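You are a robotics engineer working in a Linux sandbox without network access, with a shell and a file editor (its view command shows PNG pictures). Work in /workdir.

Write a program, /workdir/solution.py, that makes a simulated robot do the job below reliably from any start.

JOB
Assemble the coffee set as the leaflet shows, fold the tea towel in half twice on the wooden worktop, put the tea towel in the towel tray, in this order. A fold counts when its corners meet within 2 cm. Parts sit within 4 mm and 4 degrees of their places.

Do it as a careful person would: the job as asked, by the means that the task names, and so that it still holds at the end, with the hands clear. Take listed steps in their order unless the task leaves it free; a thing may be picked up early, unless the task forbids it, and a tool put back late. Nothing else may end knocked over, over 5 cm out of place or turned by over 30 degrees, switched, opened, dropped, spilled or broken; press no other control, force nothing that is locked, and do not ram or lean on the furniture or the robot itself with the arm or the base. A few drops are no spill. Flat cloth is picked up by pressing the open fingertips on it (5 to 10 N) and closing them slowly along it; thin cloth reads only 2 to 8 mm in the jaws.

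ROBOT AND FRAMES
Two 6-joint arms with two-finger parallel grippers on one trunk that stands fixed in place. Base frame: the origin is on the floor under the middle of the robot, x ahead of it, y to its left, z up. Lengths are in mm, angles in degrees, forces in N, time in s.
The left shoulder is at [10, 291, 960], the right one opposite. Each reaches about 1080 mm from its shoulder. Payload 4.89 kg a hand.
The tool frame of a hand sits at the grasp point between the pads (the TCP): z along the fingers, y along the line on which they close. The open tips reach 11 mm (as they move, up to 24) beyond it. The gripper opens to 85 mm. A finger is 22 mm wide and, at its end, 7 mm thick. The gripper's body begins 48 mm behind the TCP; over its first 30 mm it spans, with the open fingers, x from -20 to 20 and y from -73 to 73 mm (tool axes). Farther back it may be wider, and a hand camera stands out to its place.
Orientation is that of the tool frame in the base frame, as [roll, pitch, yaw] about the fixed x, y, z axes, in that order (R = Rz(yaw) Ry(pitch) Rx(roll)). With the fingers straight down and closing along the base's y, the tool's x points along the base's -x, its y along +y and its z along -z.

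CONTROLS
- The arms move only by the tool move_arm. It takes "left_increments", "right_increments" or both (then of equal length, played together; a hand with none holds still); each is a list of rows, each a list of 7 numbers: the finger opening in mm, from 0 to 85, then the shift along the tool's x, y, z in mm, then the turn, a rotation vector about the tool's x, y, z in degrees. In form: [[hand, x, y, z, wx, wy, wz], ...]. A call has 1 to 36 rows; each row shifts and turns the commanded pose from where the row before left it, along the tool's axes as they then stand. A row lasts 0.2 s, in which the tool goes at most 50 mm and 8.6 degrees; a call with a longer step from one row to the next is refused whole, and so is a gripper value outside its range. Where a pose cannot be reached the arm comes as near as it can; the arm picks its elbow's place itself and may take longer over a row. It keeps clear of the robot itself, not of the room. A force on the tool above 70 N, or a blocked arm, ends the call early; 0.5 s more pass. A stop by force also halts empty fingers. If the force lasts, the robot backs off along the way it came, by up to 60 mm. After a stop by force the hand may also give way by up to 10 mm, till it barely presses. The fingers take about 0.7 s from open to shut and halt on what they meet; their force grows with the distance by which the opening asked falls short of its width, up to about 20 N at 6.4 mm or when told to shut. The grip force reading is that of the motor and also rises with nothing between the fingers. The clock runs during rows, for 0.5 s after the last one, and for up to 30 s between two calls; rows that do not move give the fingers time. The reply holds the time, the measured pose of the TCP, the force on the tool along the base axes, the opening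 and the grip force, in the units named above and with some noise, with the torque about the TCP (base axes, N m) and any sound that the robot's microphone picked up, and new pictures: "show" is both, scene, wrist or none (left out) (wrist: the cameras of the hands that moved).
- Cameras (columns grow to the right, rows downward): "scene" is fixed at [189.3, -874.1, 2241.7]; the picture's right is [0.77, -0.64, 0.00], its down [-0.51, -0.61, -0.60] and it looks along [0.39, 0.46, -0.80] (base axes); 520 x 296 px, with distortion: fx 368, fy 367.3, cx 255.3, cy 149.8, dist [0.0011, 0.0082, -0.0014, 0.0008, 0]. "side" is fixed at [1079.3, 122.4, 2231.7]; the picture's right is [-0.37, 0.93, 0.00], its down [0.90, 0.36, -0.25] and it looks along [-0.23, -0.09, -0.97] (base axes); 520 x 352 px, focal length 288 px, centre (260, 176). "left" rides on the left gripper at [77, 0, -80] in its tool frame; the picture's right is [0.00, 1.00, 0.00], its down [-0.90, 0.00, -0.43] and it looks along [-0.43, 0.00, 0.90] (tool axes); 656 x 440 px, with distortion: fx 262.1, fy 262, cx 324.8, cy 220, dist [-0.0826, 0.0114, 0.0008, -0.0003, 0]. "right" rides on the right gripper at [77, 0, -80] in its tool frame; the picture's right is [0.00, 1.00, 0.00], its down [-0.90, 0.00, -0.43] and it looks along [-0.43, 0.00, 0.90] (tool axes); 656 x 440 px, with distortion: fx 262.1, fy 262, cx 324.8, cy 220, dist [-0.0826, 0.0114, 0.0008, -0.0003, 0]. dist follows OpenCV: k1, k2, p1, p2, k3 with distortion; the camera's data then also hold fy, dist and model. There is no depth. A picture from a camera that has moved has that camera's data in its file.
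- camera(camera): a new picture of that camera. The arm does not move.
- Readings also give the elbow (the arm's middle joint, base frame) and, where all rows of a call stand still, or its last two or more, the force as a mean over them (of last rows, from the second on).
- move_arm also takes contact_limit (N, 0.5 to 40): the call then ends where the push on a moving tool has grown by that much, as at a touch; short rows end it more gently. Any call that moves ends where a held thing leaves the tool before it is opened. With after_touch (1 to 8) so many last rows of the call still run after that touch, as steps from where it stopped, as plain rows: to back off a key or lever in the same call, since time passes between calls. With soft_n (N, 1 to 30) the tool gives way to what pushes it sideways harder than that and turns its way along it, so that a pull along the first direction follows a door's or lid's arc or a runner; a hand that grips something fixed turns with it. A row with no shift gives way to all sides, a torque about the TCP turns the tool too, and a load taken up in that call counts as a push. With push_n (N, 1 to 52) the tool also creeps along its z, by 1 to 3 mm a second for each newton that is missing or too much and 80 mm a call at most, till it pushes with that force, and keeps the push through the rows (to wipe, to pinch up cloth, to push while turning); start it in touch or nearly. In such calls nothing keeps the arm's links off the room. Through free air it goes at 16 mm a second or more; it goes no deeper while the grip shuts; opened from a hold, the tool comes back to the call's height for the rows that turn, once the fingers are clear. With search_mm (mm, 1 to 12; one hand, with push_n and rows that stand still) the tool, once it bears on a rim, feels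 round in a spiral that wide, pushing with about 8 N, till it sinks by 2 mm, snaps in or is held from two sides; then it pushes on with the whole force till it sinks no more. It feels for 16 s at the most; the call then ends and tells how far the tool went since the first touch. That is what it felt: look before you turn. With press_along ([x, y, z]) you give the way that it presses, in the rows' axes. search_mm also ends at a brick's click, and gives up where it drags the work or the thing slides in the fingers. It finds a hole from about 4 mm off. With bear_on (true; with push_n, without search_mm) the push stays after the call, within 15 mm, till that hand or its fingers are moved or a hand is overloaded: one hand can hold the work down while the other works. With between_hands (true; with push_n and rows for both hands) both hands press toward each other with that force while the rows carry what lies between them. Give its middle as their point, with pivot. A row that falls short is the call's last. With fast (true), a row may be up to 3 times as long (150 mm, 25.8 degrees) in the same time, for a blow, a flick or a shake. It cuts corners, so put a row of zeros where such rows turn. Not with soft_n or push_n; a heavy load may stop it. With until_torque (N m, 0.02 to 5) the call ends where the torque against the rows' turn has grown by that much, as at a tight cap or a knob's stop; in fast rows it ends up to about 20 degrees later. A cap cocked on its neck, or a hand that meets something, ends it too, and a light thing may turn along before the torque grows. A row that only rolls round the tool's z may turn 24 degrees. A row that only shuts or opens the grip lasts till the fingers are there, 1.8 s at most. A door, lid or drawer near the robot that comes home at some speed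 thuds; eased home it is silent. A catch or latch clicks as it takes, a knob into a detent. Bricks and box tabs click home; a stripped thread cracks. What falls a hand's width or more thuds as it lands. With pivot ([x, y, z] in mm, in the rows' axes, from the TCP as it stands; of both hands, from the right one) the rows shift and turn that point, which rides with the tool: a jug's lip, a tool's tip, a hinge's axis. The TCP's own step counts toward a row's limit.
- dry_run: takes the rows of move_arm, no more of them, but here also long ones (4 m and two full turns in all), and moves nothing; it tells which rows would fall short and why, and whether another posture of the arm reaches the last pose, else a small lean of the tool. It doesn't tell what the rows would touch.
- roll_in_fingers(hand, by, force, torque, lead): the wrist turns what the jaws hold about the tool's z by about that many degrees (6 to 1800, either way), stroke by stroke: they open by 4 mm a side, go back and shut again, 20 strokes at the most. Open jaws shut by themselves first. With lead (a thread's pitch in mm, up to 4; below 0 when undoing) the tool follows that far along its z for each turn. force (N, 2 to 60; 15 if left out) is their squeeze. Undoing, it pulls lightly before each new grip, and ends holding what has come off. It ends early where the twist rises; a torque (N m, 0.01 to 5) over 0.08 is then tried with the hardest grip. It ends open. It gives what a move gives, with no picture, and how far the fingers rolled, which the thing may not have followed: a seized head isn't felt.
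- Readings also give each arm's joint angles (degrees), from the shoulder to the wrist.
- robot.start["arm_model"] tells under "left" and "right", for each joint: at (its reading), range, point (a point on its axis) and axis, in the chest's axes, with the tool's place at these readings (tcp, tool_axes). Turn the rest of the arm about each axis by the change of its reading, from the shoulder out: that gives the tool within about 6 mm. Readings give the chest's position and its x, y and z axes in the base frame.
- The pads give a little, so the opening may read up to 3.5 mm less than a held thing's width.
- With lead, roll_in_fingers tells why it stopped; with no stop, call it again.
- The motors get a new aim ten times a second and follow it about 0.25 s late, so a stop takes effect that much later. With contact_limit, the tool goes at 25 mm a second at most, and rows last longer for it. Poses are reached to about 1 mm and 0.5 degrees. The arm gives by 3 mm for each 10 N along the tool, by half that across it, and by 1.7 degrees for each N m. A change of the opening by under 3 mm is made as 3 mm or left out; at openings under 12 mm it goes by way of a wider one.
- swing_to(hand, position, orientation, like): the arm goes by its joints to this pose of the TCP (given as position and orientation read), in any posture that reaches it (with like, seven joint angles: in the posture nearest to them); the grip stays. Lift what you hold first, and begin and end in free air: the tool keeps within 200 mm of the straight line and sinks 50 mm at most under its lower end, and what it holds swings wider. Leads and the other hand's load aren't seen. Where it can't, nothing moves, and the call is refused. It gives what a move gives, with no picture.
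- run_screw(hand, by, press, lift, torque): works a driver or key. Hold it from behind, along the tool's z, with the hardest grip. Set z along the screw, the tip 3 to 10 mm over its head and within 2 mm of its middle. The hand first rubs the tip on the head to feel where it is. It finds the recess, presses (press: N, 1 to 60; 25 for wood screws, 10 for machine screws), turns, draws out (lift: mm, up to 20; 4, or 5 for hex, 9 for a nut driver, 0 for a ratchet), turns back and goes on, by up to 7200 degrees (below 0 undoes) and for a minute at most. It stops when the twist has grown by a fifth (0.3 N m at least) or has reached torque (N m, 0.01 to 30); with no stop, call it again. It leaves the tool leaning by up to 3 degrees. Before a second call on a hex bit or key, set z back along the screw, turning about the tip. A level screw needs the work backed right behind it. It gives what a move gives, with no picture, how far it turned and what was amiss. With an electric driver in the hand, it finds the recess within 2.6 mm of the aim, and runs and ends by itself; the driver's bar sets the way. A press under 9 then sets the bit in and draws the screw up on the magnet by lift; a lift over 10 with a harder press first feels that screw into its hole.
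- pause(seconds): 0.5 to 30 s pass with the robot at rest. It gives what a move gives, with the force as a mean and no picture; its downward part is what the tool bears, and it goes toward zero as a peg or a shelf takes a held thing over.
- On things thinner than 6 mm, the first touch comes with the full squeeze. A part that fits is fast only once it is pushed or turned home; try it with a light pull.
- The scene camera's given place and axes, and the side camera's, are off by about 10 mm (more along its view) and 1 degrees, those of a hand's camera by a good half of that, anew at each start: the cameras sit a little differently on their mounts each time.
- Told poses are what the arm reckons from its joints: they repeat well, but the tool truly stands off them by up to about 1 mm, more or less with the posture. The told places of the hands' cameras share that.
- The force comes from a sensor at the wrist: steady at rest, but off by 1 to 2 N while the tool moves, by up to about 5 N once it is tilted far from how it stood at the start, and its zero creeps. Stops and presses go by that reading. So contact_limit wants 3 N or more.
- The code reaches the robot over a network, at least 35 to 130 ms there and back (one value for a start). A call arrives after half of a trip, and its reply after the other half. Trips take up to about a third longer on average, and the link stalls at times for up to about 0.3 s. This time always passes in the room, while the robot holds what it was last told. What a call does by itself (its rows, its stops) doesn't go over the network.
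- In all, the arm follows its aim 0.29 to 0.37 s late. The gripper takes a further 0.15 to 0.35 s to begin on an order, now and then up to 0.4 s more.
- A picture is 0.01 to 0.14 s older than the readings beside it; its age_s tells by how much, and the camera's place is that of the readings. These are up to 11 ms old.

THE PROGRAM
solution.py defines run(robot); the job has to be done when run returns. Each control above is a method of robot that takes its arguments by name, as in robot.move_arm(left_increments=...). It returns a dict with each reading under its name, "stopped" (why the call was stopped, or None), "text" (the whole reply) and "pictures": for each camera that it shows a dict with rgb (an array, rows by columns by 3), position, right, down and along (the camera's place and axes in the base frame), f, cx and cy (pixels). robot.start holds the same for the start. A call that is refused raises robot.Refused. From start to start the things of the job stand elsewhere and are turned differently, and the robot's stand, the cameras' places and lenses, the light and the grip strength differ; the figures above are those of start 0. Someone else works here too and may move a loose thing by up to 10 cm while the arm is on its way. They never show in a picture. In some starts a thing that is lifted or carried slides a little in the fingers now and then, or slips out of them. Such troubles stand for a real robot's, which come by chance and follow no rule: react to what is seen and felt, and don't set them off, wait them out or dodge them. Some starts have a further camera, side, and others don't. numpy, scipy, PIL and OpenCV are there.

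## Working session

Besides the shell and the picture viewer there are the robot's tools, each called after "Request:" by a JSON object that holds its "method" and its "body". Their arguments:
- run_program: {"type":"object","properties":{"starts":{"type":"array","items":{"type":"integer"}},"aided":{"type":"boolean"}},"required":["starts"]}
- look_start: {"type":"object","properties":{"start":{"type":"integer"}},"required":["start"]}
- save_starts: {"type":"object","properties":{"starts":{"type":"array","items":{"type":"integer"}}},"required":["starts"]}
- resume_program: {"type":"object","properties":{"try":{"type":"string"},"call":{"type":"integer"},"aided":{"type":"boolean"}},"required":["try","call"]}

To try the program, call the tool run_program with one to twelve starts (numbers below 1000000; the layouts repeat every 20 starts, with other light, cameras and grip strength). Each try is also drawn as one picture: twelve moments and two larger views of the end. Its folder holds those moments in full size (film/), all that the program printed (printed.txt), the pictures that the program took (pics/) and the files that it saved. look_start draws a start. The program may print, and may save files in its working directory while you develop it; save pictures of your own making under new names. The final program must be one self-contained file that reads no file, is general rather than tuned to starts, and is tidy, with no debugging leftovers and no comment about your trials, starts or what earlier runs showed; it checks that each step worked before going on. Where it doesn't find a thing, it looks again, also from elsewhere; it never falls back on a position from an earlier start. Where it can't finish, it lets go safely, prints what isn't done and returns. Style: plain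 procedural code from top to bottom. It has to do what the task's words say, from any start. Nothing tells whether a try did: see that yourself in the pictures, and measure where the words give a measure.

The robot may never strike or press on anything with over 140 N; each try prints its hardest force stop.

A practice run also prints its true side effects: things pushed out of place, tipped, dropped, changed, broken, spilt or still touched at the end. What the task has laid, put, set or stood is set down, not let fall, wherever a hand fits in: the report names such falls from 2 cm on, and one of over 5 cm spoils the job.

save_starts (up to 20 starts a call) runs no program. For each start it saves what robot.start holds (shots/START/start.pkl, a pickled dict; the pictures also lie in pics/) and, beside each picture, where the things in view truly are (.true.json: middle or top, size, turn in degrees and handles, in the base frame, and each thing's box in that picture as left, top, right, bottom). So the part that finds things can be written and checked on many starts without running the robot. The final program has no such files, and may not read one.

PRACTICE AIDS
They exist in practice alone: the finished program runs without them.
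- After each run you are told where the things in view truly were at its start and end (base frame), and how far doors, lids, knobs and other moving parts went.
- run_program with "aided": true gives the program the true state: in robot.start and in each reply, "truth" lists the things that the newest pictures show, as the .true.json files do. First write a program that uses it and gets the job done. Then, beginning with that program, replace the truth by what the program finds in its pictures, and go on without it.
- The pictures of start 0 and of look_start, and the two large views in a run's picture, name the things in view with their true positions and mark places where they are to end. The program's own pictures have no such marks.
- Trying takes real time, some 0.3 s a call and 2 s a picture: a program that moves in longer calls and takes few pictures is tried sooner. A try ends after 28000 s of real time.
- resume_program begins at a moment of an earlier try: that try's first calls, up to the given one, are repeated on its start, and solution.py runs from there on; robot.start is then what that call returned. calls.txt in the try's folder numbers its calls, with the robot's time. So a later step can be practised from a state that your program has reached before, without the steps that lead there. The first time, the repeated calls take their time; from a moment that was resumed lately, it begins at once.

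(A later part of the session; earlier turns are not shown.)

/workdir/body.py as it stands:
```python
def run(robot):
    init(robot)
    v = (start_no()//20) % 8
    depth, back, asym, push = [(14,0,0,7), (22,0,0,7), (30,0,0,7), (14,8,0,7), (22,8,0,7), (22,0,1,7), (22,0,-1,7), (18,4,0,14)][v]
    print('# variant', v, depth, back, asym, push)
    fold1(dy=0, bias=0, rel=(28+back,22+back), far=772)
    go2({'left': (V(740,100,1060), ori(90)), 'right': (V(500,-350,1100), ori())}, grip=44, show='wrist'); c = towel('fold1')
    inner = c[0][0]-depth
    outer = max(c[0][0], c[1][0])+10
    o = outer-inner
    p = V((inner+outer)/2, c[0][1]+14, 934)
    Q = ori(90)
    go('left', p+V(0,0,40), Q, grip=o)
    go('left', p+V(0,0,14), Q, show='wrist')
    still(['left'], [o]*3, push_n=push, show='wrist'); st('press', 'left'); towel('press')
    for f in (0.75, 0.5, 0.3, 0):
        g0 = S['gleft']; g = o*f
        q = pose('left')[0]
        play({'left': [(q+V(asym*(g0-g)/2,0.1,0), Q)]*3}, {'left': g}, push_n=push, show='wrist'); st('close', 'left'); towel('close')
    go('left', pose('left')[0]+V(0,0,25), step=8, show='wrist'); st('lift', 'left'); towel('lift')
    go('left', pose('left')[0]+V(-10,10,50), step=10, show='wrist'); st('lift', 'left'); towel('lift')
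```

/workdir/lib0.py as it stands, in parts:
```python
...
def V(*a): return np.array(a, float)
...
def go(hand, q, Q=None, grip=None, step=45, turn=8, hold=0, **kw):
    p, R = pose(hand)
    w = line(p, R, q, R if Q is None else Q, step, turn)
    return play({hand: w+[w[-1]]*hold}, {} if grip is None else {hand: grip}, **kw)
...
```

Request:
{"method": "run_program", "body": {"starts": [12,32,52,72,92,112,132,152], "aided": true}}

```text
start 12: the program ran to its end; ended at 37 s after 18 calls; force stops 0; side effects: tea towel is still touched; picture: runs/012_start12/film.png
truly, at the start (base frame, mm): serving board middle [812.0, -280.0, 916.0], turned 22.0 degrees; tasting glass middle [778.0, -41.0, 945.0], turned 89.0 degrees; filter saucer middle [865.0, -449.0, 919.0], turned -113.0 degrees; filter chamber middle [740.0, -156.0, 936.0], turned -129.0 degrees; filter press middle [654.0, -181.0, 930.0], turned 64.0 degrees; filter lid middle [668.0, -410.0, 923.0], turned -143.0 degrees; milk pot middle [867.0, -163.0, 932.0], turned -107.0 degrees; tea towel middle [870.0, 201.0, 911.0], its own corners [[712.0, -4.0, 911.0], [1013.0, -7.0, 911.0], [1022.0, 396.0, 911.0], [721.0, 398.0, 911.0]], 100% lying open; wooden worktop top [890.0, 91.0, 910.0], turned -90.0 degrees; towel tray top [817.0, 559.0, 914.0], turned -90.0 degrees
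truly, at the end (base frame, mm): serving board middle [812.0, -280.0, 916.0], turned 22.0 degrees; tasting glass middle [778.0, -41.0, 945.0], turned 89.0 degrees; filter saucer middle [865.0, -449.0, 919.0], turned -113.0 degrees; filter chamber middle [740.0, -156.0, 936.0], turned -129.0 degrees; filter press middle [654.0, -181.0, 930.0], turned 64.0 degrees; filter lid middle [668.0, -410.0, 923.0], turned -143.0 degrees; milk pot middle [867.0, -163.0, 932.0], turned -107.0 degrees; tea towel middle [707.0, 200.0, 917.0], its own corners [[762.0, 5.0, 992.0], [771.0, -5.0, 911.0], [777.0, 397.0, 911.0], [773.0, 394.0, 922.0]], 50% lying open; wooden worktop top [890.0, 91.0, 910.0], turned -90.0 degrees; towel tray top [817.0, 559.0, 914.0], turned -90.0 degrees; top sink unit drawer middle [822.0, -54.0, 777.0], slid to 0.0 (shut 0.0, open 475.0); second sink unit drawer middle [822.0, -54.0, 633.0], slid to 0.0 (shut 0.0, open 475.0); coffee set leaflet middle [1051.0, -258.0, 1043.0], turned -92.0 degrees
truly, parts that move: top sink unit drawer slides from 0 (shut) to 475 (open) mm: 0 at the start, 0 to 0 on the way, 0 at the end; second sink unit drawer slides from 0 (shut) to 475 (open) mm: 0 at the start, 0 to 0 on the way, 0 at the end

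start 32: the program ran to its end; ended at 43 s after 18 calls; force stops 0; side effects: tea towel is still touched; picture: runs/012_start32/film.png
truly, at the start (base frame, mm): serving board middle [812.0, -280.0, 916.0], turned 22.0 degrees; tasting glass middle [778.0, -41.0, 945.0], turned 89.0 degrees; filter saucer middle [865.0, -449.0, 919.0], turned -113.0 degrees; filter chamber middle [740.0, -156.0, 936.0], turned -129.0 degrees; filter press middle [654.0, -181.0, 930.0], turned 64.0 degrees; filter lid middle [668.0, -410.0, 923.0], turned -143.0 degrees; milk pot middle [867.0, -163.0, 932.0], turned -107.0 degrees; tea towel middle [870.0, 201.0, 911.0], its own corners [[712.0, -4.0, 911.0], [1013.0, -7.0, 911.0], [1022.0, 396.0, 911.0], [721.0, 398.0, 911.0]], 100% lying open; wooden worktop top [890.0, 91.0, 910.0], turned -90.0 degrees; towel tray top [817.0, 559.0, 914.0], turned -90.0 degrees
truly, at the end (base frame, mm): serving board middle [812.0, -280.0, 916.0], turned 22.0 degrees; tasting glass middle [778.0, -41.0, 945.0], turned 89.0 degrees; filter saucer middle [865.0, -449.0, 919.0], turned -113.0 degrees; filter chamber middle [740.0, -156.0, 936.0], turned -129.0 degrees; filter press middle [654.0, -181.0, 930.0], turned 64.0 degrees; filter lid middle [668.0, -410.0, 923.0], turned -143.0 degrees; milk pot middle [867.0, -163.0, 932.0], turned -107.0 degrees; tea towel middle [707.0, 199.0, 918.0], its own corners [[761.0, 5.0, 989.0], [768.0, -7.0, 911.0], [779.0, 394.0, 911.0], [773.0, 393.0, 921.0]], 50% lying open; wooden worktop top [890.0, 91.0, 910.0], turned -90.0 degrees; towel tray top [817.0, 559.0, 914.0], turned -90.0 degrees; top sink unit drawer middle [822.0, -54.0, 777.0], slid to 0.0 (shut 0.0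, open 475.0); second sink unit drawer middle [822.0, -54.0, 633.0], slid to 0.0 (shut 0.0, open 475.0); coffee set leaflet middle [1051.0, -258.0, 1043.0], turned -92.0 degrees
truly, parts that move: top sink unit drawer slides from 0 (shut) to 475 (open) mm: 0 at the start, 0 to 0 on the way, 0 at the end; second sink unit drawer slides from 0 (shut) to 475 (open) mm: 0 at the start, 0 to 0 on the way, 0 at the end

start 52: the program ran to its end; ended at 38 s after 18 calls; force stops 0; side effects: tea towel is still touched; picture: runs/012_start52/film.png
truly, at the start (base frame, mm): serving board middle [812.0, -280.0, 916.0], turned 22.0 degrees; tasting glass middle [778.0, -41.0, 945.0], turned 89.0 degrees; filter saucer middle [865.0, -449.0, 919.0], turned -113.0 degrees; filter chamber middle [740.0, -156.0, 936.0], turned -129.0 degrees; filter press middle [654.0, -181.0, 930.0], turned 64.0 degrees; filter lid middle [668.0, -410.0, 923.0], turned -143.0 degrees; milk pot middle [867.0, -163.0, 932.0], turned -107.0 degrees; tea towel middle [870.0, 201.0, 911.0], its own corners [[712.0, -4.0, 911.0], [1013.0, -7.0, 911.0], [1022.0, 396.0, 911.0], [721.0, 398.0, 911.0]], 100% lying open; wooden worktop top [890.0, 91.0, 910.0], turned -90.0 degrees; towel tray top [817.0, 559.0, 914.0], turned -90.0 degrees
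truly, at the end (base frame, mm): serving board middle [812.0, -280.0, 916.0], turned 22.0 degrees; tasting glass middle [778.0, -41.0, 945.0], turned 89.0 degrees; filter saucer middle [865.0, -449.0, 919.0], turned -113.0 degrees; filter chamber middle [740.0, -156.0, 936.0], turned -129.0 degrees; filter press middle [654.0, -181.0, 930.0], turned 64.0 degrees; filter lid middle [668.0, -410.0, 923.0], turned -143.0 degrees; milk pot middle [867.0, -163.0, 932.0], turned -107.0 degrees; tea towel middle [709.0, 197.0, 919.0], its own corners [[756.0, 3.0, 991.0], [773.0, -8.0, 911.0], [778.0, 394.0, 911.0], [777.0, 388.0, 922.0]], 50% lying open; wooden worktop top [890.0, 91.0, 910.0], turned -90.0 degrees; towel tray top [817.0, 559.0, 914.0], turned -90.0 degrees; top sink unit drawer middle [822.0, -54.0, 777.0], slid to 0.0 (shut 0.0, open 475.0); second sink unit drawer middle [822.0, -54.0, 633.0], slid to 0.0 (shut 0.0, open 475.0); coffee set leaflet middle [1051.0, -258.0, 1043.0], turned -92.0 degrees
truly, parts that move: top sink unit drawer slides from 0 (shut) to 475 (open) mm: 0 at the start, 0 to 0 on the way, 0 at the end; second sink unit drawer slides from 0 (shut) to 475 (open) mm: 0 at the start, 0 to 0 on the way, 0 at the end

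start 72: the program ran to its end; ended at 36 s after 18 calls; force stops 0; side effects: tea towel is still touched; picture: runs/012_start72/film.png
truly, at the start (base frame, mm): serving board middle [812.0, -280.0, 916.0], turned 22.0 degrees; tasting glass middle [778.0, -41.0, 945.0], turned 89.0 degrees; filter saucer middle [865.0, -449.0, 919.0], turned -113.0 degrees; filter chamber middle [740.0, -156.0, 936.0], turned -129.0 degrees; filter press middle [654.0, -181.0, 930.0], turned 64.0 degrees; filter lid middle [668.0, -410.0, 923.0], turned -143.0 degrees; milk pot middle [867.0, -163.0, 932.0], turned -107.0 degrees; tea towel middle [870.0, 201.0, 911.0], its own corners [[712.0, -4.0, 911.0], [1013.0, -7.0, 911.0], [1022.0, 396.0, 911.0], [721.0, 398.0, 911.0]], 100% lying open; wooden worktop top [890.0, 91.0, 910.0], turned -90.0 degrees; towel tray top [817.0, 559.0, 914.0], turned -90.0 degrees
truly, at the end (base frame, mm): serving board middle [812.0, -280.0, 916.0], turned 22.0 degrees; tasting glass middle [778.0, -41.0, 945.0], turned 89.0 degrees; filter saucer middle [865.0, -449.0, 919.0], turned -113.0 degrees; filter chamber middle [740.0, -156.0, 936.0], turned -129.0 degrees; filter press middle [654.0, -181.0, 930.0], turned 64.0 degrees; filter lid middle [668.0, -410.0, 923.0], turned -143.0 degrees; milk pot middle [867.0, -163.0, 932.0], turned -107.0 degrees; tea towel middle [702.0, 202.0, 919.0], its own corners [[756.0, 13.0, 989.0], [774.0, -4.0, 911.0], [773.0, 399.0, 911.0], [758.0, 391.0, 927.0]], 51% lying open; wooden worktop top [890.0, 91.0, 910.0], turned -90.0 degrees; towel tray top [817.0, 559.0, 914.0], turned -90.0 degrees; top sink unit drawer middle [822.0, -54.0, 777.0], slid to 0.0 (shut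 0.0, open 475.0); second sink unit drawer middle [822.0, -54.0, 633.0], slid to 0.0 (shut 0.0, open 475.0); coffee set leaflet middle [1051.0, -258.0, 1043.0], turned -92.0 degrees
truly, parts that move: top sink unit drawer slides from 0 (shut) to 475 (open) mm: 0 at the start, 0 to 0 on the way, 0 at the end; second sink unit drawer slides from 0 (shut) to 475 (open) mm: 0 at the start, 0 to 0 on the way, 0 at the end

start 92: the program ran to its end; ended at 43 s after 18 calls; force stops 0; side effects: tea towel is still touched; picture: runs/012_start92/film.png
truly, at the start (base frame, mm): serving board middle [812.0, -280.0, 916.0], turned 22.0 degrees; tasting glass middle [778.0, -41.0, 945.0], turned 89.0 degrees; filter saucer middle [865.0, -449.0, 919.0], turned -113.0 degrees; filter chamber middle [740.0, -156.0, 936.0], turned -129.0 degrees; filter press middle [654.0, -181.0, 930.0], turned 64.0 degrees; filter lid middle [668.0, -410.0, 923.0], turned -143.0 degrees; milk pot middle [867.0, -163.0, 932.0], turned -107.0 degrees; tea towel middle [870.0, 201.0, 911.0], its own corners [[712.0, -4.0, 911.0], [1013.0, -7.0, 911.0], [1022.0, 396.0, 911.0], [721.0, 398.0, 911.0]], 100% lying open; wooden worktop top [890.0, 91.0, 910.0], turned -90.0 degrees; towel tray top [817.0, 559.0, 914.0], turned -90.0 degrees
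truly, at the end (base frame, mm): serving board middle [812.0, -280.0, 916.0], turned 22.0 degrees; tasting glass middle [778.0, -41.0, 945.0], turned 89.0 degrees; filter saucer middle [865.0, -449.0, 919.0], turned -113.0 degrees; filter chamber middle [740.0, -156.0, 936.0], turned -129.0 degrees; filter press middle [654.0, -181.0, 930.0], turned 64.0 degrees; filter lid middle [668.0, -410.0, 923.0], turned -143.0 degrees; milk pot middle [867.0, -163.0, 932.0], turned -107.0 degrees; tea towel middle [702.0, 200.0, 917.0], its own corners [[751.0, 5.0, 985.0], [767.0, -7.0, 911.0], [779.0, 396.0, 911.0], [765.0, 394.0, 922.0]], 51% lying open; wooden worktop top [890.0, 91.0, 910.0], turned -90.0 degrees; towel tray top [817.0, 559.0, 914.0], turned -90.0 degrees; top sink unit drawer middle [822.0, -54.0, 777.0], slid to 0.0 (shut 0.0, open 475.0); second sink unit drawer middle [822.0, -54.0, 633.0], slid to 0.0 (shut 0.0, open 475.0); coffee set leaflet middle [1051.0, -258.0, 1043.0], turned -92.0 degrees
truly, parts that move: top sink unit drawer slides from 0 (shut) to 475 (open) mm: 0 at the start, 0 to 0 on the way, 0 at the end; second sink unit drawer slides from 0 (shut) to 475 (open) mm: 0 at the start, 0 to 0 on the way, 0 at the end

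start 112: the program ran to its end; ended at 37 s after 18 calls; force stops 0; side effects: tea towel is still touched; picture: runs/012_start112/film.png
truly, at the start (base frame, mm): serving board middle [812.0, -280.0, 916.0], turned 22.0 degrees; tasting glass middle [778.0, -41.0, 945.0], turned 89.0 degrees; filter saucer middle [865.0, -449.0, 919.0], turned -113.0 degrees; filter chamber middle [740.0, -156.0, 936.0], turned -129.0 degrees; filter press middle [654.0, -181.0, 930.0], turned 64.0 degrees; filter lid middle [668.0, -410.0, 923.0], turned -143.0 degrees; milk pot middle [867.0, -163.0, 932.0], turned -107.0 degrees; tea towel middle [870.0, 201.0, 911.0], its own corners [[712.0, -4.0, 911.0], [1013.0, -7.0, 911.0], [1022.0, 396.0, 911.0], [721.0, 398.0, 911.0]], 100% lying open; wooden worktop top [890.0, 91.0, 910.0], turned -90.0 degrees; towel tray top [817.0, 559.0, 914.0], turned -90.0 degrees
truly, at the end (base frame, mm): serving board middle [812.0, -280.0, 916.0], turned 22.0 degrees; tasting glass middle [778.0, -41.0, 945.0], turned 89.0 degrees; filter saucer middle [865.0, -449.0, 919.0], turned -113.0 degrees; filter chamber middle [740.0, -156.0, 936.0], turned -129.0 degrees; filter press middle [654.0, -181.0, 930.0], turned 64.0 degrees; filter lid middle [668.0, -410.0, 923.0], turned -143.0 degrees; milk pot middle [867.0, -163.0, 932.0], turned -107.0 degrees; tea towel middle [710.0, 199.0, 919.0], its own corners [[774.0, 12.0, 993.0], [781.0, -3.0, 911.0], [772.0, 397.0, 911.0], [761.0, 388.0, 926.0]], 49% lying open; wooden worktop top [890.0, 91.0, 910.0], turned -90.0 degrees; towel tray top [817.0, 559.0, 914.0], turned -90.0 degrees; top sink unit drawer middle [822.0, -54.0, 777.0], slid to 0.0 (shut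 0.0, open 475.0); second sink unit drawer middle [822.0, -54.0, 633.0], slid to 0.0 (shut 0.0, open 475.0); coffee set leaflet middle [1051.0, -258.0, 1043.0], turned -92.0 degrees
truly, parts that move: top sink unit drawer slides from 0 (shut) to 475 (open) mm: 0 at the start, 0 to 0 on the way, 0 at the end; second sink unit drawer slides from 0 (shut) to 475 (open) mm: 0 at the start, 0 to 0 on the way, 0 at the end

start 132: the program ran to its end; ended at 44 s after 18 calls; force stops 0; side effects: tea towel is still touched; picture: runs/012_start132/film.png
truly, at the start (base frame, mm): serving board middle [812.0, -280.0, 916.0], turned 22.0 degrees; tasting glass middle [778.0, -41.0, 945.0], turned 89.0 degrees; filter saucer middle [865.0, -449.0, 919.0], turned -113.0 degrees; filter chamber middle [740.0, -156.0, 936.0], turned -129.0 degrees; filter press middle [654.0, -181.0, 930.0], turned 64.0 degrees; filter lid middle [668.0, -410.0, 923.0], turned -143.0 degrees; milk pot middle [867.0, -163.0, 932.0], turned -107.0 degrees; tea towel middle [870.0, 201.0, 911.0], its own corners [[712.0, -4.0, 911.0], [1013.0, -7.0, 911.0], [1022.0, 396.0, 911.0], [721.0, 398.0, 911.0]], 100% lying open; wooden worktop top [890.0, 91.0, 910.0], turned -90.0 degrees; towel tray top [817.0, 559.0, 914.0], turned -90.0 degrees
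truly, at the end (base frame, mm): serving board middle [812.0, -280.0, 916.0], turned 22.0 degrees; tasting glass middle [778.0, -41.0, 945.0], turned 89.0 degrees; filter saucer middle [865.0, -449.0, 919.0], turned -113.0 degrees; filter chamber middle [740.0, -156.0, 936.0], turned -129.0 degrees; filter press middle [654.0, -181.0, 930.0], turned 64.0 degrees; filter lid middle [668.0, -410.0, 923.0], turned -143.0 degrees; milk pot middle [867.0, -163.0, 932.0], turned -107.0 degrees; tea towel middle [703.0, 204.0, 919.0], its own corners [[745.0, 11.0, 993.0], [765.0, -1.0, 911.0], [772.0, 401.0, 911.0], [775.0, 394.0, 920.0]], 49% lying open; wooden worktop top [890.0, 91.0, 910.0], turned -90.0 degrees; towel tray top [817.0, 559.0, 914.0], turned -90.0 degrees; top sink unit drawer middle [822.0, -54.0, 777.0], slid to 0.0 (shut 0.0, open 475.0); second sink unit drawer middle [822.0, -54.0, 633.0], slid to 0.0 (shut 0.0, open 475.0); coffee set leaflet middle [1051.0, -258.0, 1043.0], turned -92.0 degrees
truly, parts that move: top sink unit drawer slides from 0 (shut) to 475 (open) mm: 0 at the start, 0 to 0 on the way, 0 at the end; second sink unit drawer slides from 0 (shut) to 475 (open) mm: 0 at the start, 0 to 0 on the way, 0 at the end

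start 152: the program ran to its end; ended at 42 s after 18 calls; force stops 0; side effects: tea towel is still touched; picture: runs/012_start152/film.png
truly, at the start (base frame, mm): serving board middle [812.0, -280.0, 916.0], turned 22.0 degrees; tasting glass middle [778.0, -41.0, 945.0], turned 89.0 degrees; filter saucer middle [865.0, -449.0, 919.0], turned -113.0 degrees; filter chamber middle [740.0, -156.0, 936.0], turned -129.0 degrees; filter press middle [654.0, -181.0, 930.0], turned 64.0 degrees; filter lid middle [668.0, -410.0, 923.0], turned -143.0 degrees; milk pot middle [867.0, -163.0, 932.0], turned -107.0 degrees; tea towel middle [870.0, 201.0, 911.0], its own corners [[712.0, -4.0, 911.0], [1013.0, -7.0, 911.0], [1022.0, 396.0, 911.0], [721.0, 398.0, 911.0]], 100% lying open; wooden worktop top [890.0, 91.0, 910.0], turned -90.0 degrees; towel tray top [817.0, 559.0, 914.0], turned -90.0 degrees
truly, at the end (base frame, mm): serving board middle [812.0, -280.0, 916.0], turned 22.0 degrees; tasting glass middle [778.0, -41.0, 945.0], turned 89.0 degrees; filter saucer middle [865.0, -449.0, 919.0], turned -113.0 degrees; filter chamber middle [740.0, -156.0, 936.0], turned -129.0 degrees; filter press middle [654.0, -181.0, 930.0], turned 64.0 degrees; filter lid middle [668.0, -410.0, 923.0], turned -143.0 degrees; milk pot middle [867.0, -163.0, 932.0], turned -107.0 degrees; tea towel middle [706.0, 200.0, 919.0], its own corners [[755.0, 8.0, 988.0], [780.0, -3.0, 911.0], [772.0, 398.0, 911.0], [763.0, 389.0, 930.0]], 50% lying open; wooden worktop top [890.0, 91.0, 910.0], turned -90.0 degrees; towel tray top [817.0, 559.0, 914.0], turned -90.0 degrees; top sink unit drawer middle [822.0, -54.0, 777.0], slid to 0.0 (shut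 0.0, open 475.0); second sink unit drawer middle [822.0, -54.0, 633.0], slid to 0.0 (shut 0.0, open 475.0); coffee set leaflet middle [1051.0, -258.0, 1043.0], turned -92.0 degrees
truly, parts that move: top sink unit drawer slides from 0 (shut) to 475 (open) mm: 0 at the start, 0 to 0 on the way, 0 at the end; second sink unit drawer slides from 0 (shut) to 475 (open) mm: 0 at the start, 0 to 0 on the way, 0 at the end
```

```bash
cd /workdir && cat runs/012_start32/log.txt | cut -c1-170; ls runs/012_start32/pics | grep left.png; cat crop.py; python3 crop.py tmp/a.png 4 2.0 235 150 415 330 $(ls runs/012_start32/pics/*left.png | tail -8) $(ls runs/012_start52/pics/*left.png | tail -8)
```

```text
# variant 1 22 0 0 7
#  c1(1013,-7,1) c0(-301,+3,1) c3-c2(-301,+2,1) c2(1022,396) top 3 max 301
pinch t 15.2 left [726.0, 381.7, 935.5] [-179.7, 0.1, -90.1] F [-2.0, -0.3, 6.1] w 1.9 35.7
pinch t 15.2 right [716.5, 11.3, 935.0] [179.8, 0.0, 89.6] F [-0.5, 0.4, 6.4] w 1.9 35.8
# drag c1(769,-8,1) c0(-279,+4,27) c3-c2(-279,+0,28) c2(779,395) top 36 max 279
# fold1 c1(767,-7,1) c0(+10,+2,10) c3-c2(-8,-1,11) c2(780,396) top 15 max 10
press t 33.1 left [771.4, 9.2, 940.7] [180.0, -0.6, -90.2] F [-0.5, 0.0, -0.4] w 31.9 0.0
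# press c1(767,-7,1) c0(+10,+2,10) c3-c2(-8,-1,12) c2(780,396) top 15 max 10
close t 34.4 left [771.2, 9.4, 939.4] [180.0, 0.2, -89.7] F [0.0, 0.6, 0.5] w 24.0 0.1
# close c1(767,-7,1) c0(+10,+2,10) c3-c2(-8,-1,12) c2(780,396) top 15 max 10
close t 35.8 left [771.2, 9.3, 938.5] [-180.0, 0.2, -90.2] F [-0.3, 0.0, 0.4] w 16.1 0.0
# close c1(767,-7,1) c0(+9,+2,10) c3-c2(-8,-1,12) c2(780,396) top 15 max 9
close t 37.8 left [771.4, 9.3, 936.6] [180.0, -0.4, -89.8] F [-0.7, -0.7, 7.2] w 7.2 2.6
# close c1(768,-7,0) c0(+2,+2,8) c3-c2(-7,-1,12) c2(779,394) top 15 max 7
close t 39.2 left [771.4, 9.6, 937.8] [-179.7, 0.2, -89.8] F [0.9, -0.5, 7.8] w 1.9 26.0
# close c1(766,-7,1) c0(+5,+3,8) c3-c2(-7,-1,12) c2(779,394) top 15 max 7
lift t 40.7 left [771.1, 9.9, 958.1] [-179.7, 0.2, -89.8] F [-0.3, 0.5, -0.5] w 1.7 25.0
# lift c1(768,-7,1) c0(+3,+3,29) c3-c2(-7,-1,12) c2(779,394) top 34 max 7
lift t 42.7 left [761.0, 19.4, 1008.4] [-179.7, 0.2, -89.8] F [-0.3, 0.3, -0.9] w 1.7 25.3
# lift c1(768,-7,1) c0(-7,+12,79) c3-c2(-6,-1,11) c2(779,394) top 84 max 14
000_left.png
007_left.png
012_left.png
015_left.png
016_left.png
017_left.png
018_left.png
020_left.png
021_left.png
022_left.png
023_left.png
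import sys,cv2,numpy as np
out,cols,sc,x0,y0,x1,y1=sys.argv[1],int(sys.argv[2]),float(sys.argv[3]),*map(int,sys.argv[4:8])
T=[]
for f in sys.argv[8:]:
    im=cv2.imread(f)[::-1,::-1][y0:y1,x0:x1]
    im=cv2.resize(im,None,fx=sc,fy=sc,interpolation=cv2.INTER_CUBIC)
    cv2.putText(im,f.split('/')[-3][4:]+' '+f.split('/')[-1][:5],(3,14),0,0.5,(0,255,255)); T.append(im)
while len(T)%cols: T.append(T[0]*0)
cv2.imwrite(out,np.vstack([np.hstack(T[i:i+cols]) for i in range(0,len(T),cols)]))
```

View /workdir/tmp/a.png

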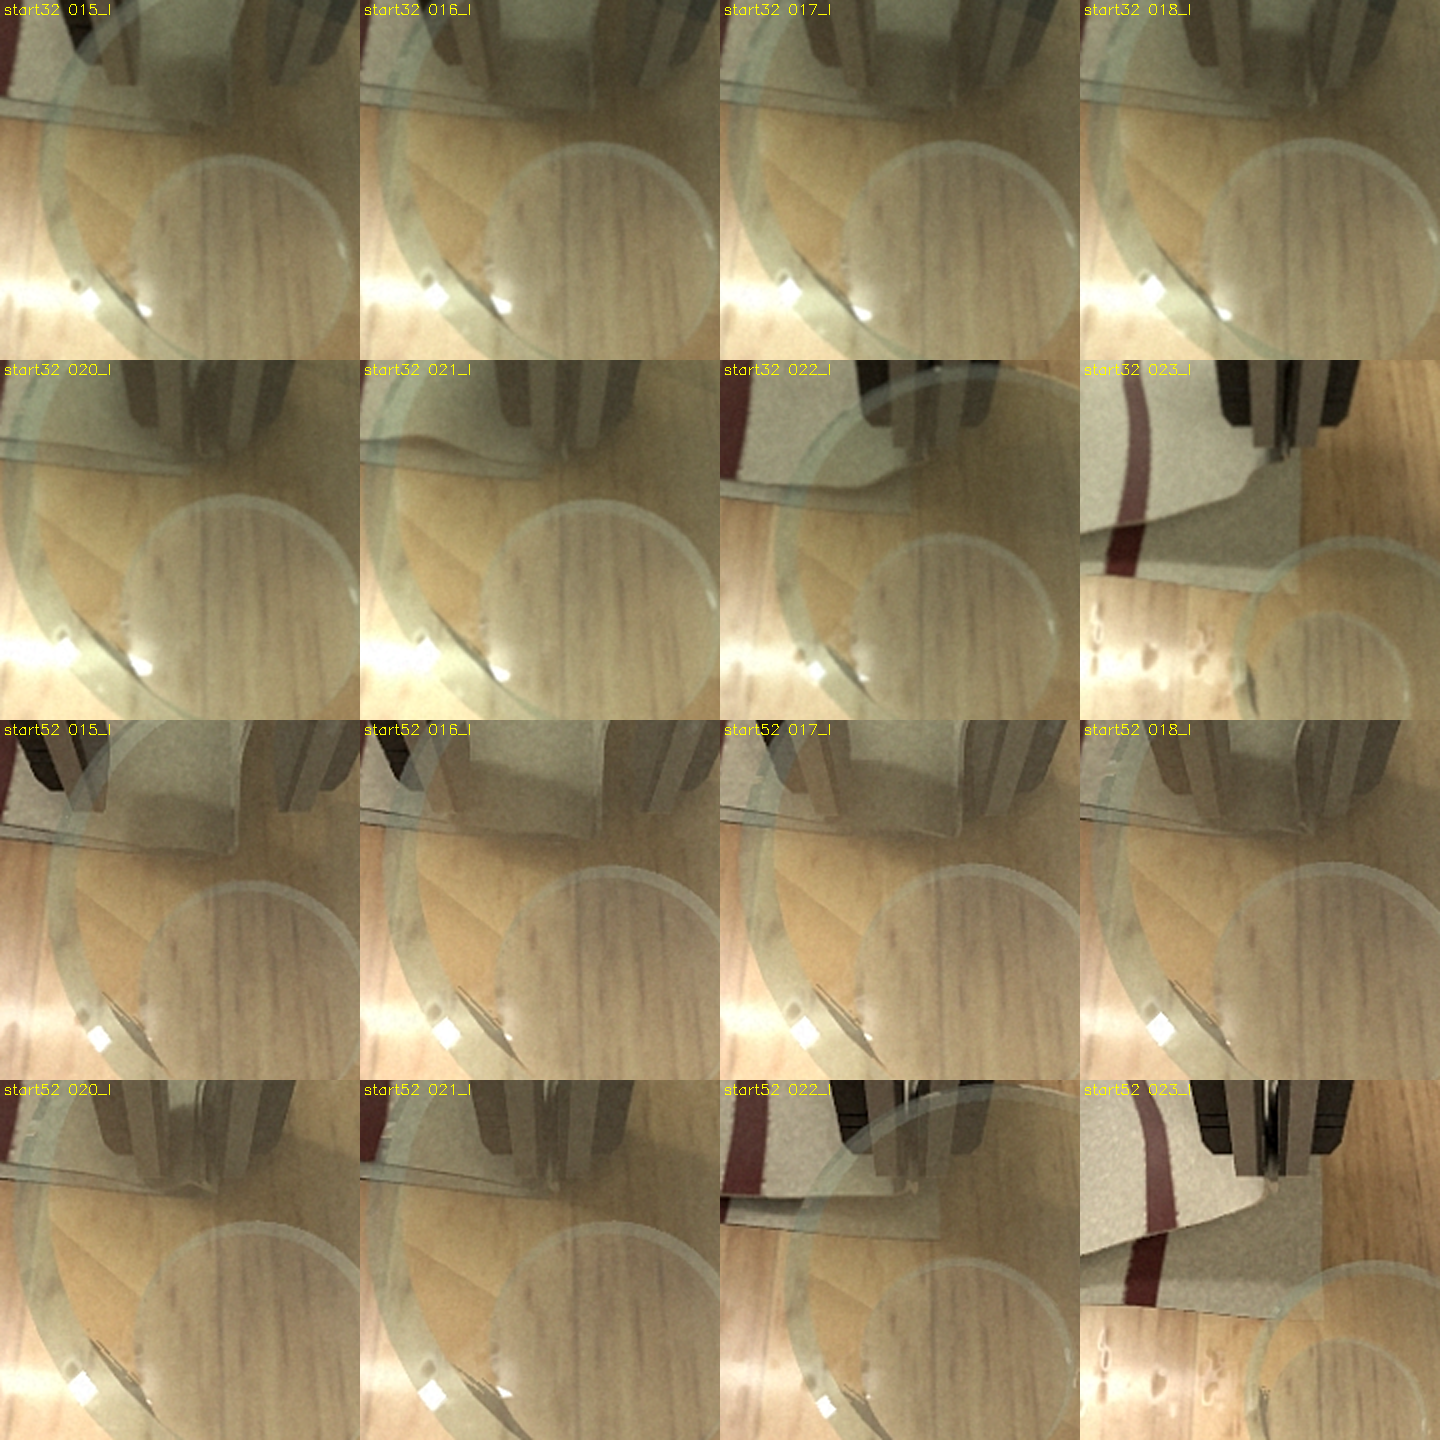

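```bash
cd /workdir && python3 - <<'EOF'
s=open('body.py').read()
s=s.replace("[(14,0,0,7), (22,0,0,7), (30,0,0,7), (14,8,0,7), (22,8,0,7), (22,0,1,7), (22,0,-1,7), (18,4,0,14)]","[(14,0,0,8), (22,0,0,8), (32,0,0,8), (10,8,0,8), (20,8,0,8), (22,4,1,8), (22,4,-1,8), (18,4,0,20)]")
s=s.replace("go('left', p+V(0,0,14), Q, show='wrist')","go('left', p+V(0,0,3), Q, show='wrist', step=10)").replace("[o]*3, push_n","[o]*8, push_n").replace("rel=(28+back,22+back)","rel=(33+back,18+back)")
open('body.py','w').write(s)
EOF
cat lib0.py body.py > solution.py
```

```text
(no output)
```

Request:
{"method": "run_program", "body": {"starts": [2,22,42,62,82,102,122,142], "aided": true}}

```text
start 2: the program ran to its end; ended at 44 s after 18 calls; force stops 0; side effects: none; picture: runs/013_start2/film.png
truly, at the start (base frame, mm): serving board middle [737.0, -395.0, 916.0], turned -85.0 degrees; tasting glass middle [905.0, -456.0, 945.0], turned 89.0 degrees; filter saucer middle [837.0, -570.0, 919.0], turned -160.0 degrees; filter chamber middle [891.0, -311.0, 936.0], turned -90.0 degrees; filter press middle [638.0, -535.0, 930.0], turned -180.0 degrees; filter lid middle [624.0, -246.0, 923.0], turned 11.0 degrees; milk pot middle [862.0, -215.0, 932.0], turned -155.0 degrees; tea towel middle [817.0, 44.0, 911.0], its own corners [[659.0, -161.0, 911.0], [961.0, -163.0, 911.0], [968.0, 240.0, 911.0], [667.0, 241.0, 911.0]], 100% lying open; wooden worktop top [890.0, -59.0, 910.0], turned -90.0 degrees; towel tray top [803.0, 401.0, 914.0], turned -89.0 degrees
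truly, at the end (base frame, mm): serving board middle [737.0, -395.0, 916.0], turned -85.0 degrees; tasting glass middle [905.0, -456.0, 945.0], turned 89.0 degrees; filter saucer middle [837.0, -570.0, 919.0], turned -160.0 degrees; filter chamber middle [891.0, -311.0, 936.0], turned -90.0 degrees; filter press middle [638.0, -535.0, 930.0], turned -180.0 degrees; filter lid middle [624.0, -246.0, 923.0], turned 11.0 degrees; milk pot middle [862.0, -215.0, 932.0], turned -155.0 degrees; tea towel middle [707.0, 43.0, 913.0], its own corners [[778.0, -159.0, 920.0], [770.0, -162.0, 911.0], [778.0, 239.0, 911.0], [773.0, 237.0, 921.0]], 51% lying open; wooden worktop top [890.0, -59.0, 910.0], turned -90.0 degrees; towel tray top [803.0, 401.0, 914.0], turned -89.0 degrees; top sink unit drawer middle [822.0, -204.0, 777.0], slid to 0.0 (shut 0.0, open 475.0); second sink unit drawer middle [822.0, -204.0, 633.0], slid to 0.0 (shut 0.0, open 475.0); coffee set leaflet middle [1073.0, -397.0, 1043.0], turned -90.0 degrees
truly, parts that move: top sink unit drawer slides from 0 (shut) to 475 (open) mm: 0 at the start, 0 to 0 on the way, 0 at the end; second sink unit drawer slides from 0 (shut) to 475 (open) mm: 0 at the start, 0 to 0 on the way, 0 at the end

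start 22: the program ran to its end; ended at 38 s after 18 calls; force stops 0; side effects: none; picture: runs/013_start22/film.png
truly, at the start (base frame, mm): serving board middle [737.0, -395.0, 916.0], turned -85.0 degrees; tasting glass middle [905.0, -456.0, 945.0], turned 89.0 degrees; filter saucer middle [837.0, -570.0, 919.0], turned -160.0 degrees; filter chamber middle [891.0, -311.0, 936.0], turned -90.0 degrees; filter press middle [638.0, -535.0, 930.0], turned -180.0 degrees; filter lid middle [624.0, -246.0, 923.0], turned 11.0 degrees; milk pot middle [862.0, -215.0, 932.0], turned -155.0 degrees; tea towel middle [817.0, 44.0, 911.0], its own corners [[659.0, -161.0, 911.0], [961.0, -163.0, 911.0], [968.0, 240.0, 911.0], [667.0, 241.0, 911.0]], 100% lying open; wooden worktop top [890.0, -59.0, 910.0], turned -90.0 degrees; towel tray top [803.0, 401.0, 914.0], turned -89.0 degrees
truly, at the end (base frame, mm): serving board middle [737.0, -395.0, 916.0], turned -85.0 degrees; tasting glass middle [905.0, -456.0, 945.0], turned 89.0 degrees; filter saucer middle [837.0, -570.0, 919.0], turned -160.0 degrees; filter chamber middle [891.0, -311.0, 936.0], turned -90.0 degrees; filter press middle [638.0, -535.0, 930.0], turned -180.0 degrees; filter lid middle [624.0, -246.0, 923.0], turned 11.0 degrees; milk pot middle [862.0, -215.0, 932.0], turned -155.0 degrees; tea towel middle [707.0, 42.0, 913.0], its own corners [[775.0, -162.0, 920.0], [767.0, -164.0, 911.0], [779.0, 238.0, 911.0], [783.0, 230.0, 912.0]], 51% lying open; wooden worktop top [890.0, -59.0, 910.0], turned -90.0 degrees; towel tray top [803.0, 401.0, 914.0], turned -89.0 degrees; top sink unit drawer middle [822.0, -204.0, 777.0], slid to 0.0 (shut 0.0, open 475.0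); second sink unit drawer middle [822.0, -204.0, 633.0], slid to 0.0 (shut 0.0, open 475.0); coffee set leaflet middle [1073.0, -397.0, 1043.0], turned -90.0 degrees
truly, parts that move: top sink unit drawer slides from 0 (shut) to 475 (open) mm: 0 at the start, 0 to 0 on the way, 0 at the end; second sink unit drawer slides from 0 (shut) to 475 (open) mm: 0 at the start, 0 to 0 on the way, 0 at the end

start 42: the program ran to its end; ended at 39 s after 18 calls; force stops 0; side effects: tea towel is still touched; picture: runs/013_start42/film.png
truly, at the start (base frame, mm): serving board middle [737.0, -395.0, 916.0], turned -85.0 degrees; tasting glass middle [905.0, -456.0, 945.0], turned 89.0 degrees; filter saucer middle [837.0, -570.0, 919.0], turned -160.0 degrees; filter chamber middle [891.0, -311.0, 936.0], turned -90.0 degrees; filter press middle [638.0, -535.0, 930.0], turned -180.0 degrees; filter lid middle [624.0, -246.0, 923.0], turned 11.0 degrees; milk pot middle [862.0, -215.0, 932.0], turned -155.0 degrees; tea towel middle [817.0, 44.0, 911.0], its own corners [[659.0, -161.0, 911.0], [961.0, -163.0, 911.0], [968.0, 240.0, 911.0], [667.0, 241.0, 911.0]], 100% lying open; wooden worktop top [890.0, -59.0, 910.0], turned -90.0 degrees; towel tray top [803.0, 401.0, 914.0], turned -89.0 degrees
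truly, at the end (base frame, mm): serving board middle [737.0, -395.0, 916.0], turned -85.0 degrees; tasting glass middle [905.0, -456.0, 945.0], turned 89.0 degrees; filter saucer middle [837.0, -570.0, 919.0], turned -160.0 degrees; filter chamber middle [891.0, -311.0, 936.0], turned -90.0 degrees; filter press middle [638.0, -535.0, 930.0], turned -180.0 degrees; filter lid middle [624.0, -246.0, 923.0], turned 11.0 degrees; milk pot middle [862.0, -215.0, 932.0], turned -155.0 degrees; tea towel middle [710.0, 36.0, 924.0], its own corners [[751.0, -151.0, 982.0], [746.0, -149.0, 975.0], [775.0, 232.0, 911.0], [772.0, 228.0, 922.0]], 45% lying open; wooden worktop top [890.0, -59.0, 910.0], turned -90.0 degrees; towel tray top [803.0, 401.0, 914.0], turned -89.0 degrees; top sink unit drawer middle [822.0, -204.0, 777.0], slid to 0.0 (shut 0.0, open 475.0); second sink unit drawer middle [822.0, -204.0, 633.0], slid to 0.0 (shut 0.0, open 475.0); coffee set leaflet middle [1073.0, -397.0, 1043.0], turned -90.0 degrees
truly, parts that move: top sink unit drawer slides from 0 (shut) to 475 (open) mm: 0 at the start, 0 to 0 on the way, 0 at the end; second sink unit drawer slides from 0 (shut) to 475 (open) mm: 0 at the start, 0 to 0 on the way, 0 at the end

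start 62: the program ran to its end; ended at 41 s after 18 calls; force stops 0; side effects: tea towel is still touched; picture: runs/013_start62/film.png
truly, at the start (base frame, mm): serving board middle [737.0, -395.0, 916.0], turned -85.0 degrees; tasting glass middle [905.0, -456.0, 945.0], turned 89.0 degrees; filter saucer middle [837.0, -570.0, 919.0], turned -160.0 degrees; filter chamber middle [891.0, -311.0, 936.0], turned -90.0 degrees; filter press middle [638.0, -535.0, 930.0], turned -180.0 degrees; filter lid middle [624.0, -246.0, 923.0], turned 11.0 degrees; milk pot middle [862.0, -215.0, 932.0], turned -155.0 degrees; tea towel middle [817.0, 44.0, 911.0], its own corners [[659.0, -161.0, 911.0], [961.0, -163.0, 911.0], [968.0, 240.0, 911.0], [667.0, 241.0, 911.0]], 100% lying open; wooden worktop top [890.0, -59.0, 910.0], turned -90.0 degrees; towel tray top [803.0, 401.0, 914.0], turned -89.0 degrees
truly, at the end (base frame, mm): serving board middle [737.0, -395.0, 916.0], turned -85.0 degrees; tasting glass middle [905.0, -456.0, 945.0], turned 89.0 degrees; filter saucer middle [837.0, -570.0, 919.0], turned -160.0 degrees; filter chamber middle [891.0, -311.0, 936.0], turned -90.0 degrees; filter press middle [638.0, -535.0, 930.0], turned -180.0 degrees; filter lid middle [624.0, -246.0, 923.0], turned 11.0 degrees; milk pot middle [862.0, -215.0, 932.0], turned -155.0 degrees; tea towel middle [705.0, 43.0, 918.0], its own corners [[751.0, -148.0, 988.0], [776.0, -160.0, 911.0], [778.0, 239.0, 911.0], [766.0, 235.0, 921.0]], 51% lying open; wooden worktop top [890.0, -59.0, 910.0], turned -90.0 degrees; towel tray top [803.0, 401.0, 914.0], turned -89.0 degrees; top sink unit drawer middle [822.0, -204.0, 777.0], slid to 0.0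 (shut 0.0, open 475.0); second sink unit drawer middle [822.0, -204.0, 633.0], slid to 0.0 (shut 0.0, open 475.0); coffee set leaflet middle [1073.0, -397.0, 1043.0], turned -90.0 degrees
truly, parts that move: top sink unit drawer slides from 0 (shut) to 475 (open) mm: 0 at the start, 0 to 0 on the way, 0 at the end; second sink unit drawer slides from 0 (shut) to 475 (open) mm: 0 at the start, 0 to 0 on the way, 0 at the end

start 82: the program ran to its end; ended at 38 s after 18 calls; force stops 0; side effects: tea towel is still touched; picture: runs/013_start82/film.png
truly, at the start (base frame, mm): serving board middle [737.0, -395.0, 916.0], turned -85.0 degrees; tasting glass middle [905.0, -456.0, 945.0], turned 89.0 degrees; filter saucer middle [837.0, -570.0, 919.0], turned -160.0 degrees; filter chamber middle [891.0, -311.0, 936.0], turned -90.0 degrees; filter press middle [638.0, -535.0, 930.0], turned -180.0 degrees; filter lid middle [624.0, -246.0, 923.0], turned 11.0 degrees; milk pot middle [862.0, -215.0, 932.0], turned -155.0 degrees; tea towel middle [817.0, 44.0, 911.0], its own corners [[659.0, -161.0, 911.0], [961.0, -163.0, 911.0], [968.0, 240.0, 911.0], [667.0, 241.0, 911.0]], 100% lying open; wooden worktop top [890.0, -59.0, 910.0], turned -90.0 degrees; towel tray top [803.0, 401.0, 914.0], turned -89.0 degrees
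truly, at the end (base frame, mm): serving board middle [737.0, -395.0, 916.0], turned -85.0 degrees; tasting glass middle [905.0, -456.0, 945.0], turned 89.0 degrees; filter saucer middle [837.0, -570.0, 919.0], turned -160.0 degrees; filter chamber middle [891.0, -311.0, 936.0], turned -90.0 degrees; filter press middle [638.0, -535.0, 930.0], turned -180.0 degrees; filter lid middle [624.0, -246.0, 923.0], turned 11.0 degrees; milk pot middle [862.0, -215.0, 932.0], turned -155.0 degrees; tea towel middle [702.0, 45.0, 917.0], its own corners [[749.0, -145.0, 984.0], [778.0, -158.0, 911.0], [768.0, 244.0, 911.0], [754.0, 235.0, 926.0]], 51% lying open; wooden worktop top [890.0, -59.0, 910.0], turned -90.0 degrees; towel tray top [803.0, 401.0, 914.0], turned -89.0 degrees; top sink unit drawer middle [822.0, -204.0, 777.0], slid to 0.0 (shut 0.0, open 475.0); second sink unit drawer middle [822.0, -204.0, 633.0], slid to 0.0 (shut 0.0, open 475.0); coffee set leaflet middle [1073.0, -397.0, 1043.0], turned -90.0 degrees
truly, parts that move: top sink unit drawer slides from 0 (shut) to 475 (open) mm: 0 at the start, 0 to 0 on the way, 0 at the end; second sink unit drawer slides from 0 (shut) to 475 (open) mm: 0 at the start, 0 to 0 on the way, 0 at the end

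start 102: the program ran to its end; ended at 39 s after 18 calls; force stops 0; side effects: tea towel is still touched; picture: runs/013_start102/film.png
truly, at the start (base frame, mm): serving board middle [737.0, -395.0, 916.0], turned -85.0 degrees; tasting glass middle [905.0, -456.0, 945.0], turned 89.0 degrees; filter saucer middle [837.0, -570.0, 919.0], turned -160.0 degrees; filter chamber middle [891.0, -311.0, 936.0], turned -90.0 degrees; filter press middle [638.0, -535.0, 930.0], turned -180.0 degrees; filter lid middle [624.0, -246.0, 923.0], turned 11.0 degrees; milk pot middle [862.0, -215.0, 932.0], turned -155.0 degrees; tea towel middle [817.0, 44.0, 911.0], its own corners [[659.0, -161.0, 911.0], [961.0, -163.0, 911.0], [968.0, 240.0, 911.0], [667.0, 241.0, 911.0]], 100% lying open; wooden worktop top [890.0, -59.0, 910.0], turned -90.0 degrees; towel tray top [803.0, 401.0, 914.0], turned -89.0 degrees
truly, at the end (base frame, mm): serving board middle [737.0, -395.0, 916.0], turned -85.0 degrees; tasting glass middle [905.0, -456.0, 945.0], turned 89.0 degrees; filter saucer middle [837.0, -570.0, 919.0], turned -160.0 degrees; filter chamber middle [891.0, -311.0, 936.0], turned -90.0 degrees; filter press middle [638.0, -535.0, 930.0], turned -180.0 degrees; filter lid middle [624.0, -246.0, 923.0], turned 11.0 degrees; milk pot middle [862.0, -215.0, 932.0], turned -155.0 degrees; tea towel middle [714.0, 41.0, 920.0], its own corners [[768.0, -143.0, 972.0], [764.0, -144.0, 960.0], [778.0, 237.0, 911.0], [771.0, 234.0, 923.0]], 46% lying open; wooden worktop top [890.0, -59.0, 910.0], turned -90.0 degrees; towel tray top [803.0, 401.0, 914.0], turned -89.0 degrees; top sink unit drawer middle [822.0, -204.0, 777.0], slid to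 0.0 (shut 0.0, open 475.0); second sink unit drawer middle [822.0, -204.0, 633.0], slid to 0.0 (shut 0.0, open 475.0); coffee set leaflet middle [1073.0, -397.0, 1043.0], turned -90.0 degrees
truly, parts that move: top sink unit drawer slides from 0 (shut) to 475 (open) mm: 0 at the start, 0 to 0 on the way, 0 at the end; second sink unit drawer slides from 0 (shut) to 475 (open) mm: 0 at the start, 0 to 0 on the way, 0 at the end

start 122: the program ran to its end; ended at 41 s after 18 calls; force stops 0; side effects: tea towel is still touched; picture: runs/013_start122/film.png
truly, at the start (base frame, mm): serving board middle [737.0, -395.0, 916.0], turned -85.0 degrees; tasting glass middle [905.0, -456.0, 945.0], turned 89.0 degrees; filter saucer middle [837.0, -570.0, 919.0], turned -160.0 degrees; filter chamber middle [891.0, -311.0, 936.0], turned -90.0 degrees; filter press middle [638.0, -535.0, 930.0], turned -180.0 degrees; filter lid middle [624.0, -246.0, 923.0], turned 11.0 degrees; milk pot middle [862.0, -215.0, 932.0], turned -155.0 degrees; tea towel middle [817.0, 44.0, 911.0], its own corners [[659.0, -161.0, 911.0], [961.0, -163.0, 911.0], [968.0, 240.0, 911.0], [667.0, 241.0, 911.0]], 100% lying open; wooden worktop top [890.0, -59.0, 910.0], turned -90.0 degrees; towel tray top [803.0, 401.0, 914.0], turned -89.0 degrees
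truly, at the end (base frame, mm): serving board middle [737.0, -395.0, 916.0], turned -85.0 degrees; tasting glass middle [905.0, -456.0, 945.0], turned 89.0 degrees; filter saucer middle [837.0, -570.0, 919.0], turned -160.0 degrees; filter chamber middle [891.0, -311.0, 936.0], turned -90.0 degrees; filter press middle [638.0, -535.0, 930.0], turned -180.0 degrees; filter lid middle [624.0, -246.0, 923.0], turned 11.0 degrees; milk pot middle [862.0, -215.0, 932.0], turned -155.0 degrees; tea towel middle [708.0, 36.0, 925.0], its own corners [[747.0, -144.0, 988.0], [740.0, -144.0, 979.0], [784.0, 226.0, 911.0], [776.0, 224.0, 922.0]], 45% lying open; wooden worktop top [890.0, -59.0, 910.0], turned -90.0 degrees; towel tray top [803.0, 401.0, 914.0], turned -89.0 degrees; top sink unit drawer middle [822.0, -204.0, 777.0], slid to 0.0 (shut 0.0, open 475.0); second sink unit drawer middle [822.0, -204.0, 633.0], slid to 0.0 (shut 0.0, open 475.0); coffee set leaflet middle [1073.0, -397.0, 1043.0], turned -90.0 degrees
truly, parts that move: top sink unit drawer slides from 0 (shut) to 475 (open) mm: 0 at the start, 0 to 0 on the way, 0 at the end; second sink unit drawer slides from 0 (shut) to 475 (open) mm: 0 at the start, 0 to 0 on the way, 0 at the end

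start 142: the program ran to its end; ended at 38 s after 18 calls; force stops 0; side effects: tea towel is still touched; picture: runs/013_start142/film.png
truly, at the start (base frame, mm): serving board middle [737.0, -395.0, 916.0], turned -85.0 degrees; tasting glass middle [905.0, -456.0, 945.0], turned 89.0 degrees; filter saucer middle [837.0, -570.0, 919.0], turned -160.0 degrees; filter chamber middle [891.0, -311.0, 936.0], turned -90.0 degrees; filter press middle [638.0, -535.0, 930.0], turned -180.0 degrees; filter lid middle [624.0, -246.0, 923.0], turned 11.0 degrees; milk pot middle [862.0, -215.0, 932.0], turned -155.0 degrees; tea towel middle [817.0, 44.0, 911.0], its own corners [[659.0, -161.0, 911.0], [961.0, -163.0, 911.0], [968.0, 240.0, 911.0], [667.0, 241.0, 911.0]], 100% lying open; wooden worktop top [890.0, -59.0, 910.0], turned -90.0 degrees; towel tray top [803.0, 401.0, 914.0], turned -89.0 degrees
truly, at the end (base frame, mm): serving board middle [737.0, -395.0, 916.0], turned -85.0 degrees; tasting glass middle [905.0, -456.0, 945.0], turned 89.0 degrees; filter saucer middle [837.0, -570.0, 919.0], turned -160.0 degrees; filter chamber middle [891.0, -311.0, 936.0], turned -90.0 degrees; filter press middle [638.0, -535.0, 930.0], turned -180.0 degrees; filter lid middle [624.0, -246.0, 923.0], turned 11.0 degrees; milk pot middle [862.0, -215.0, 932.0], turned -155.0 degrees; tea towel middle [705.0, 45.0, 915.0], its own corners [[757.0, -149.0, 966.0], [778.0, -158.0, 911.0], [770.0, 243.0, 911.0], [764.0, 237.0, 926.0]], 50% lying open; wooden worktop top [890.0, -59.0, 910.0], turned -90.0 degrees; towel tray top [803.0, 401.0, 914.0], turned -89.0 degrees; top sink unit drawer middle [822.0, -204.0, 777.0], slid to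 0.0 (shut 0.0, open 475.0); second sink unit drawer middle [822.0, -204.0, 633.0], slid to 0.0 (shut 0.0, open 475.0); coffee set leaflet middle [1073.0, -397.0, 1043.0], turned -90.0 degrees
truly, parts that move: top sink unit drawer slides from 0 (shut) to 475 (open) mm: 0 at the start, 0 to 0 on the way, 0 at the end; second sink unit drawer slides from 0 (shut) to 475 (open) mm: 0 at the start, 0 to 0 on the way, 0 at the end
```

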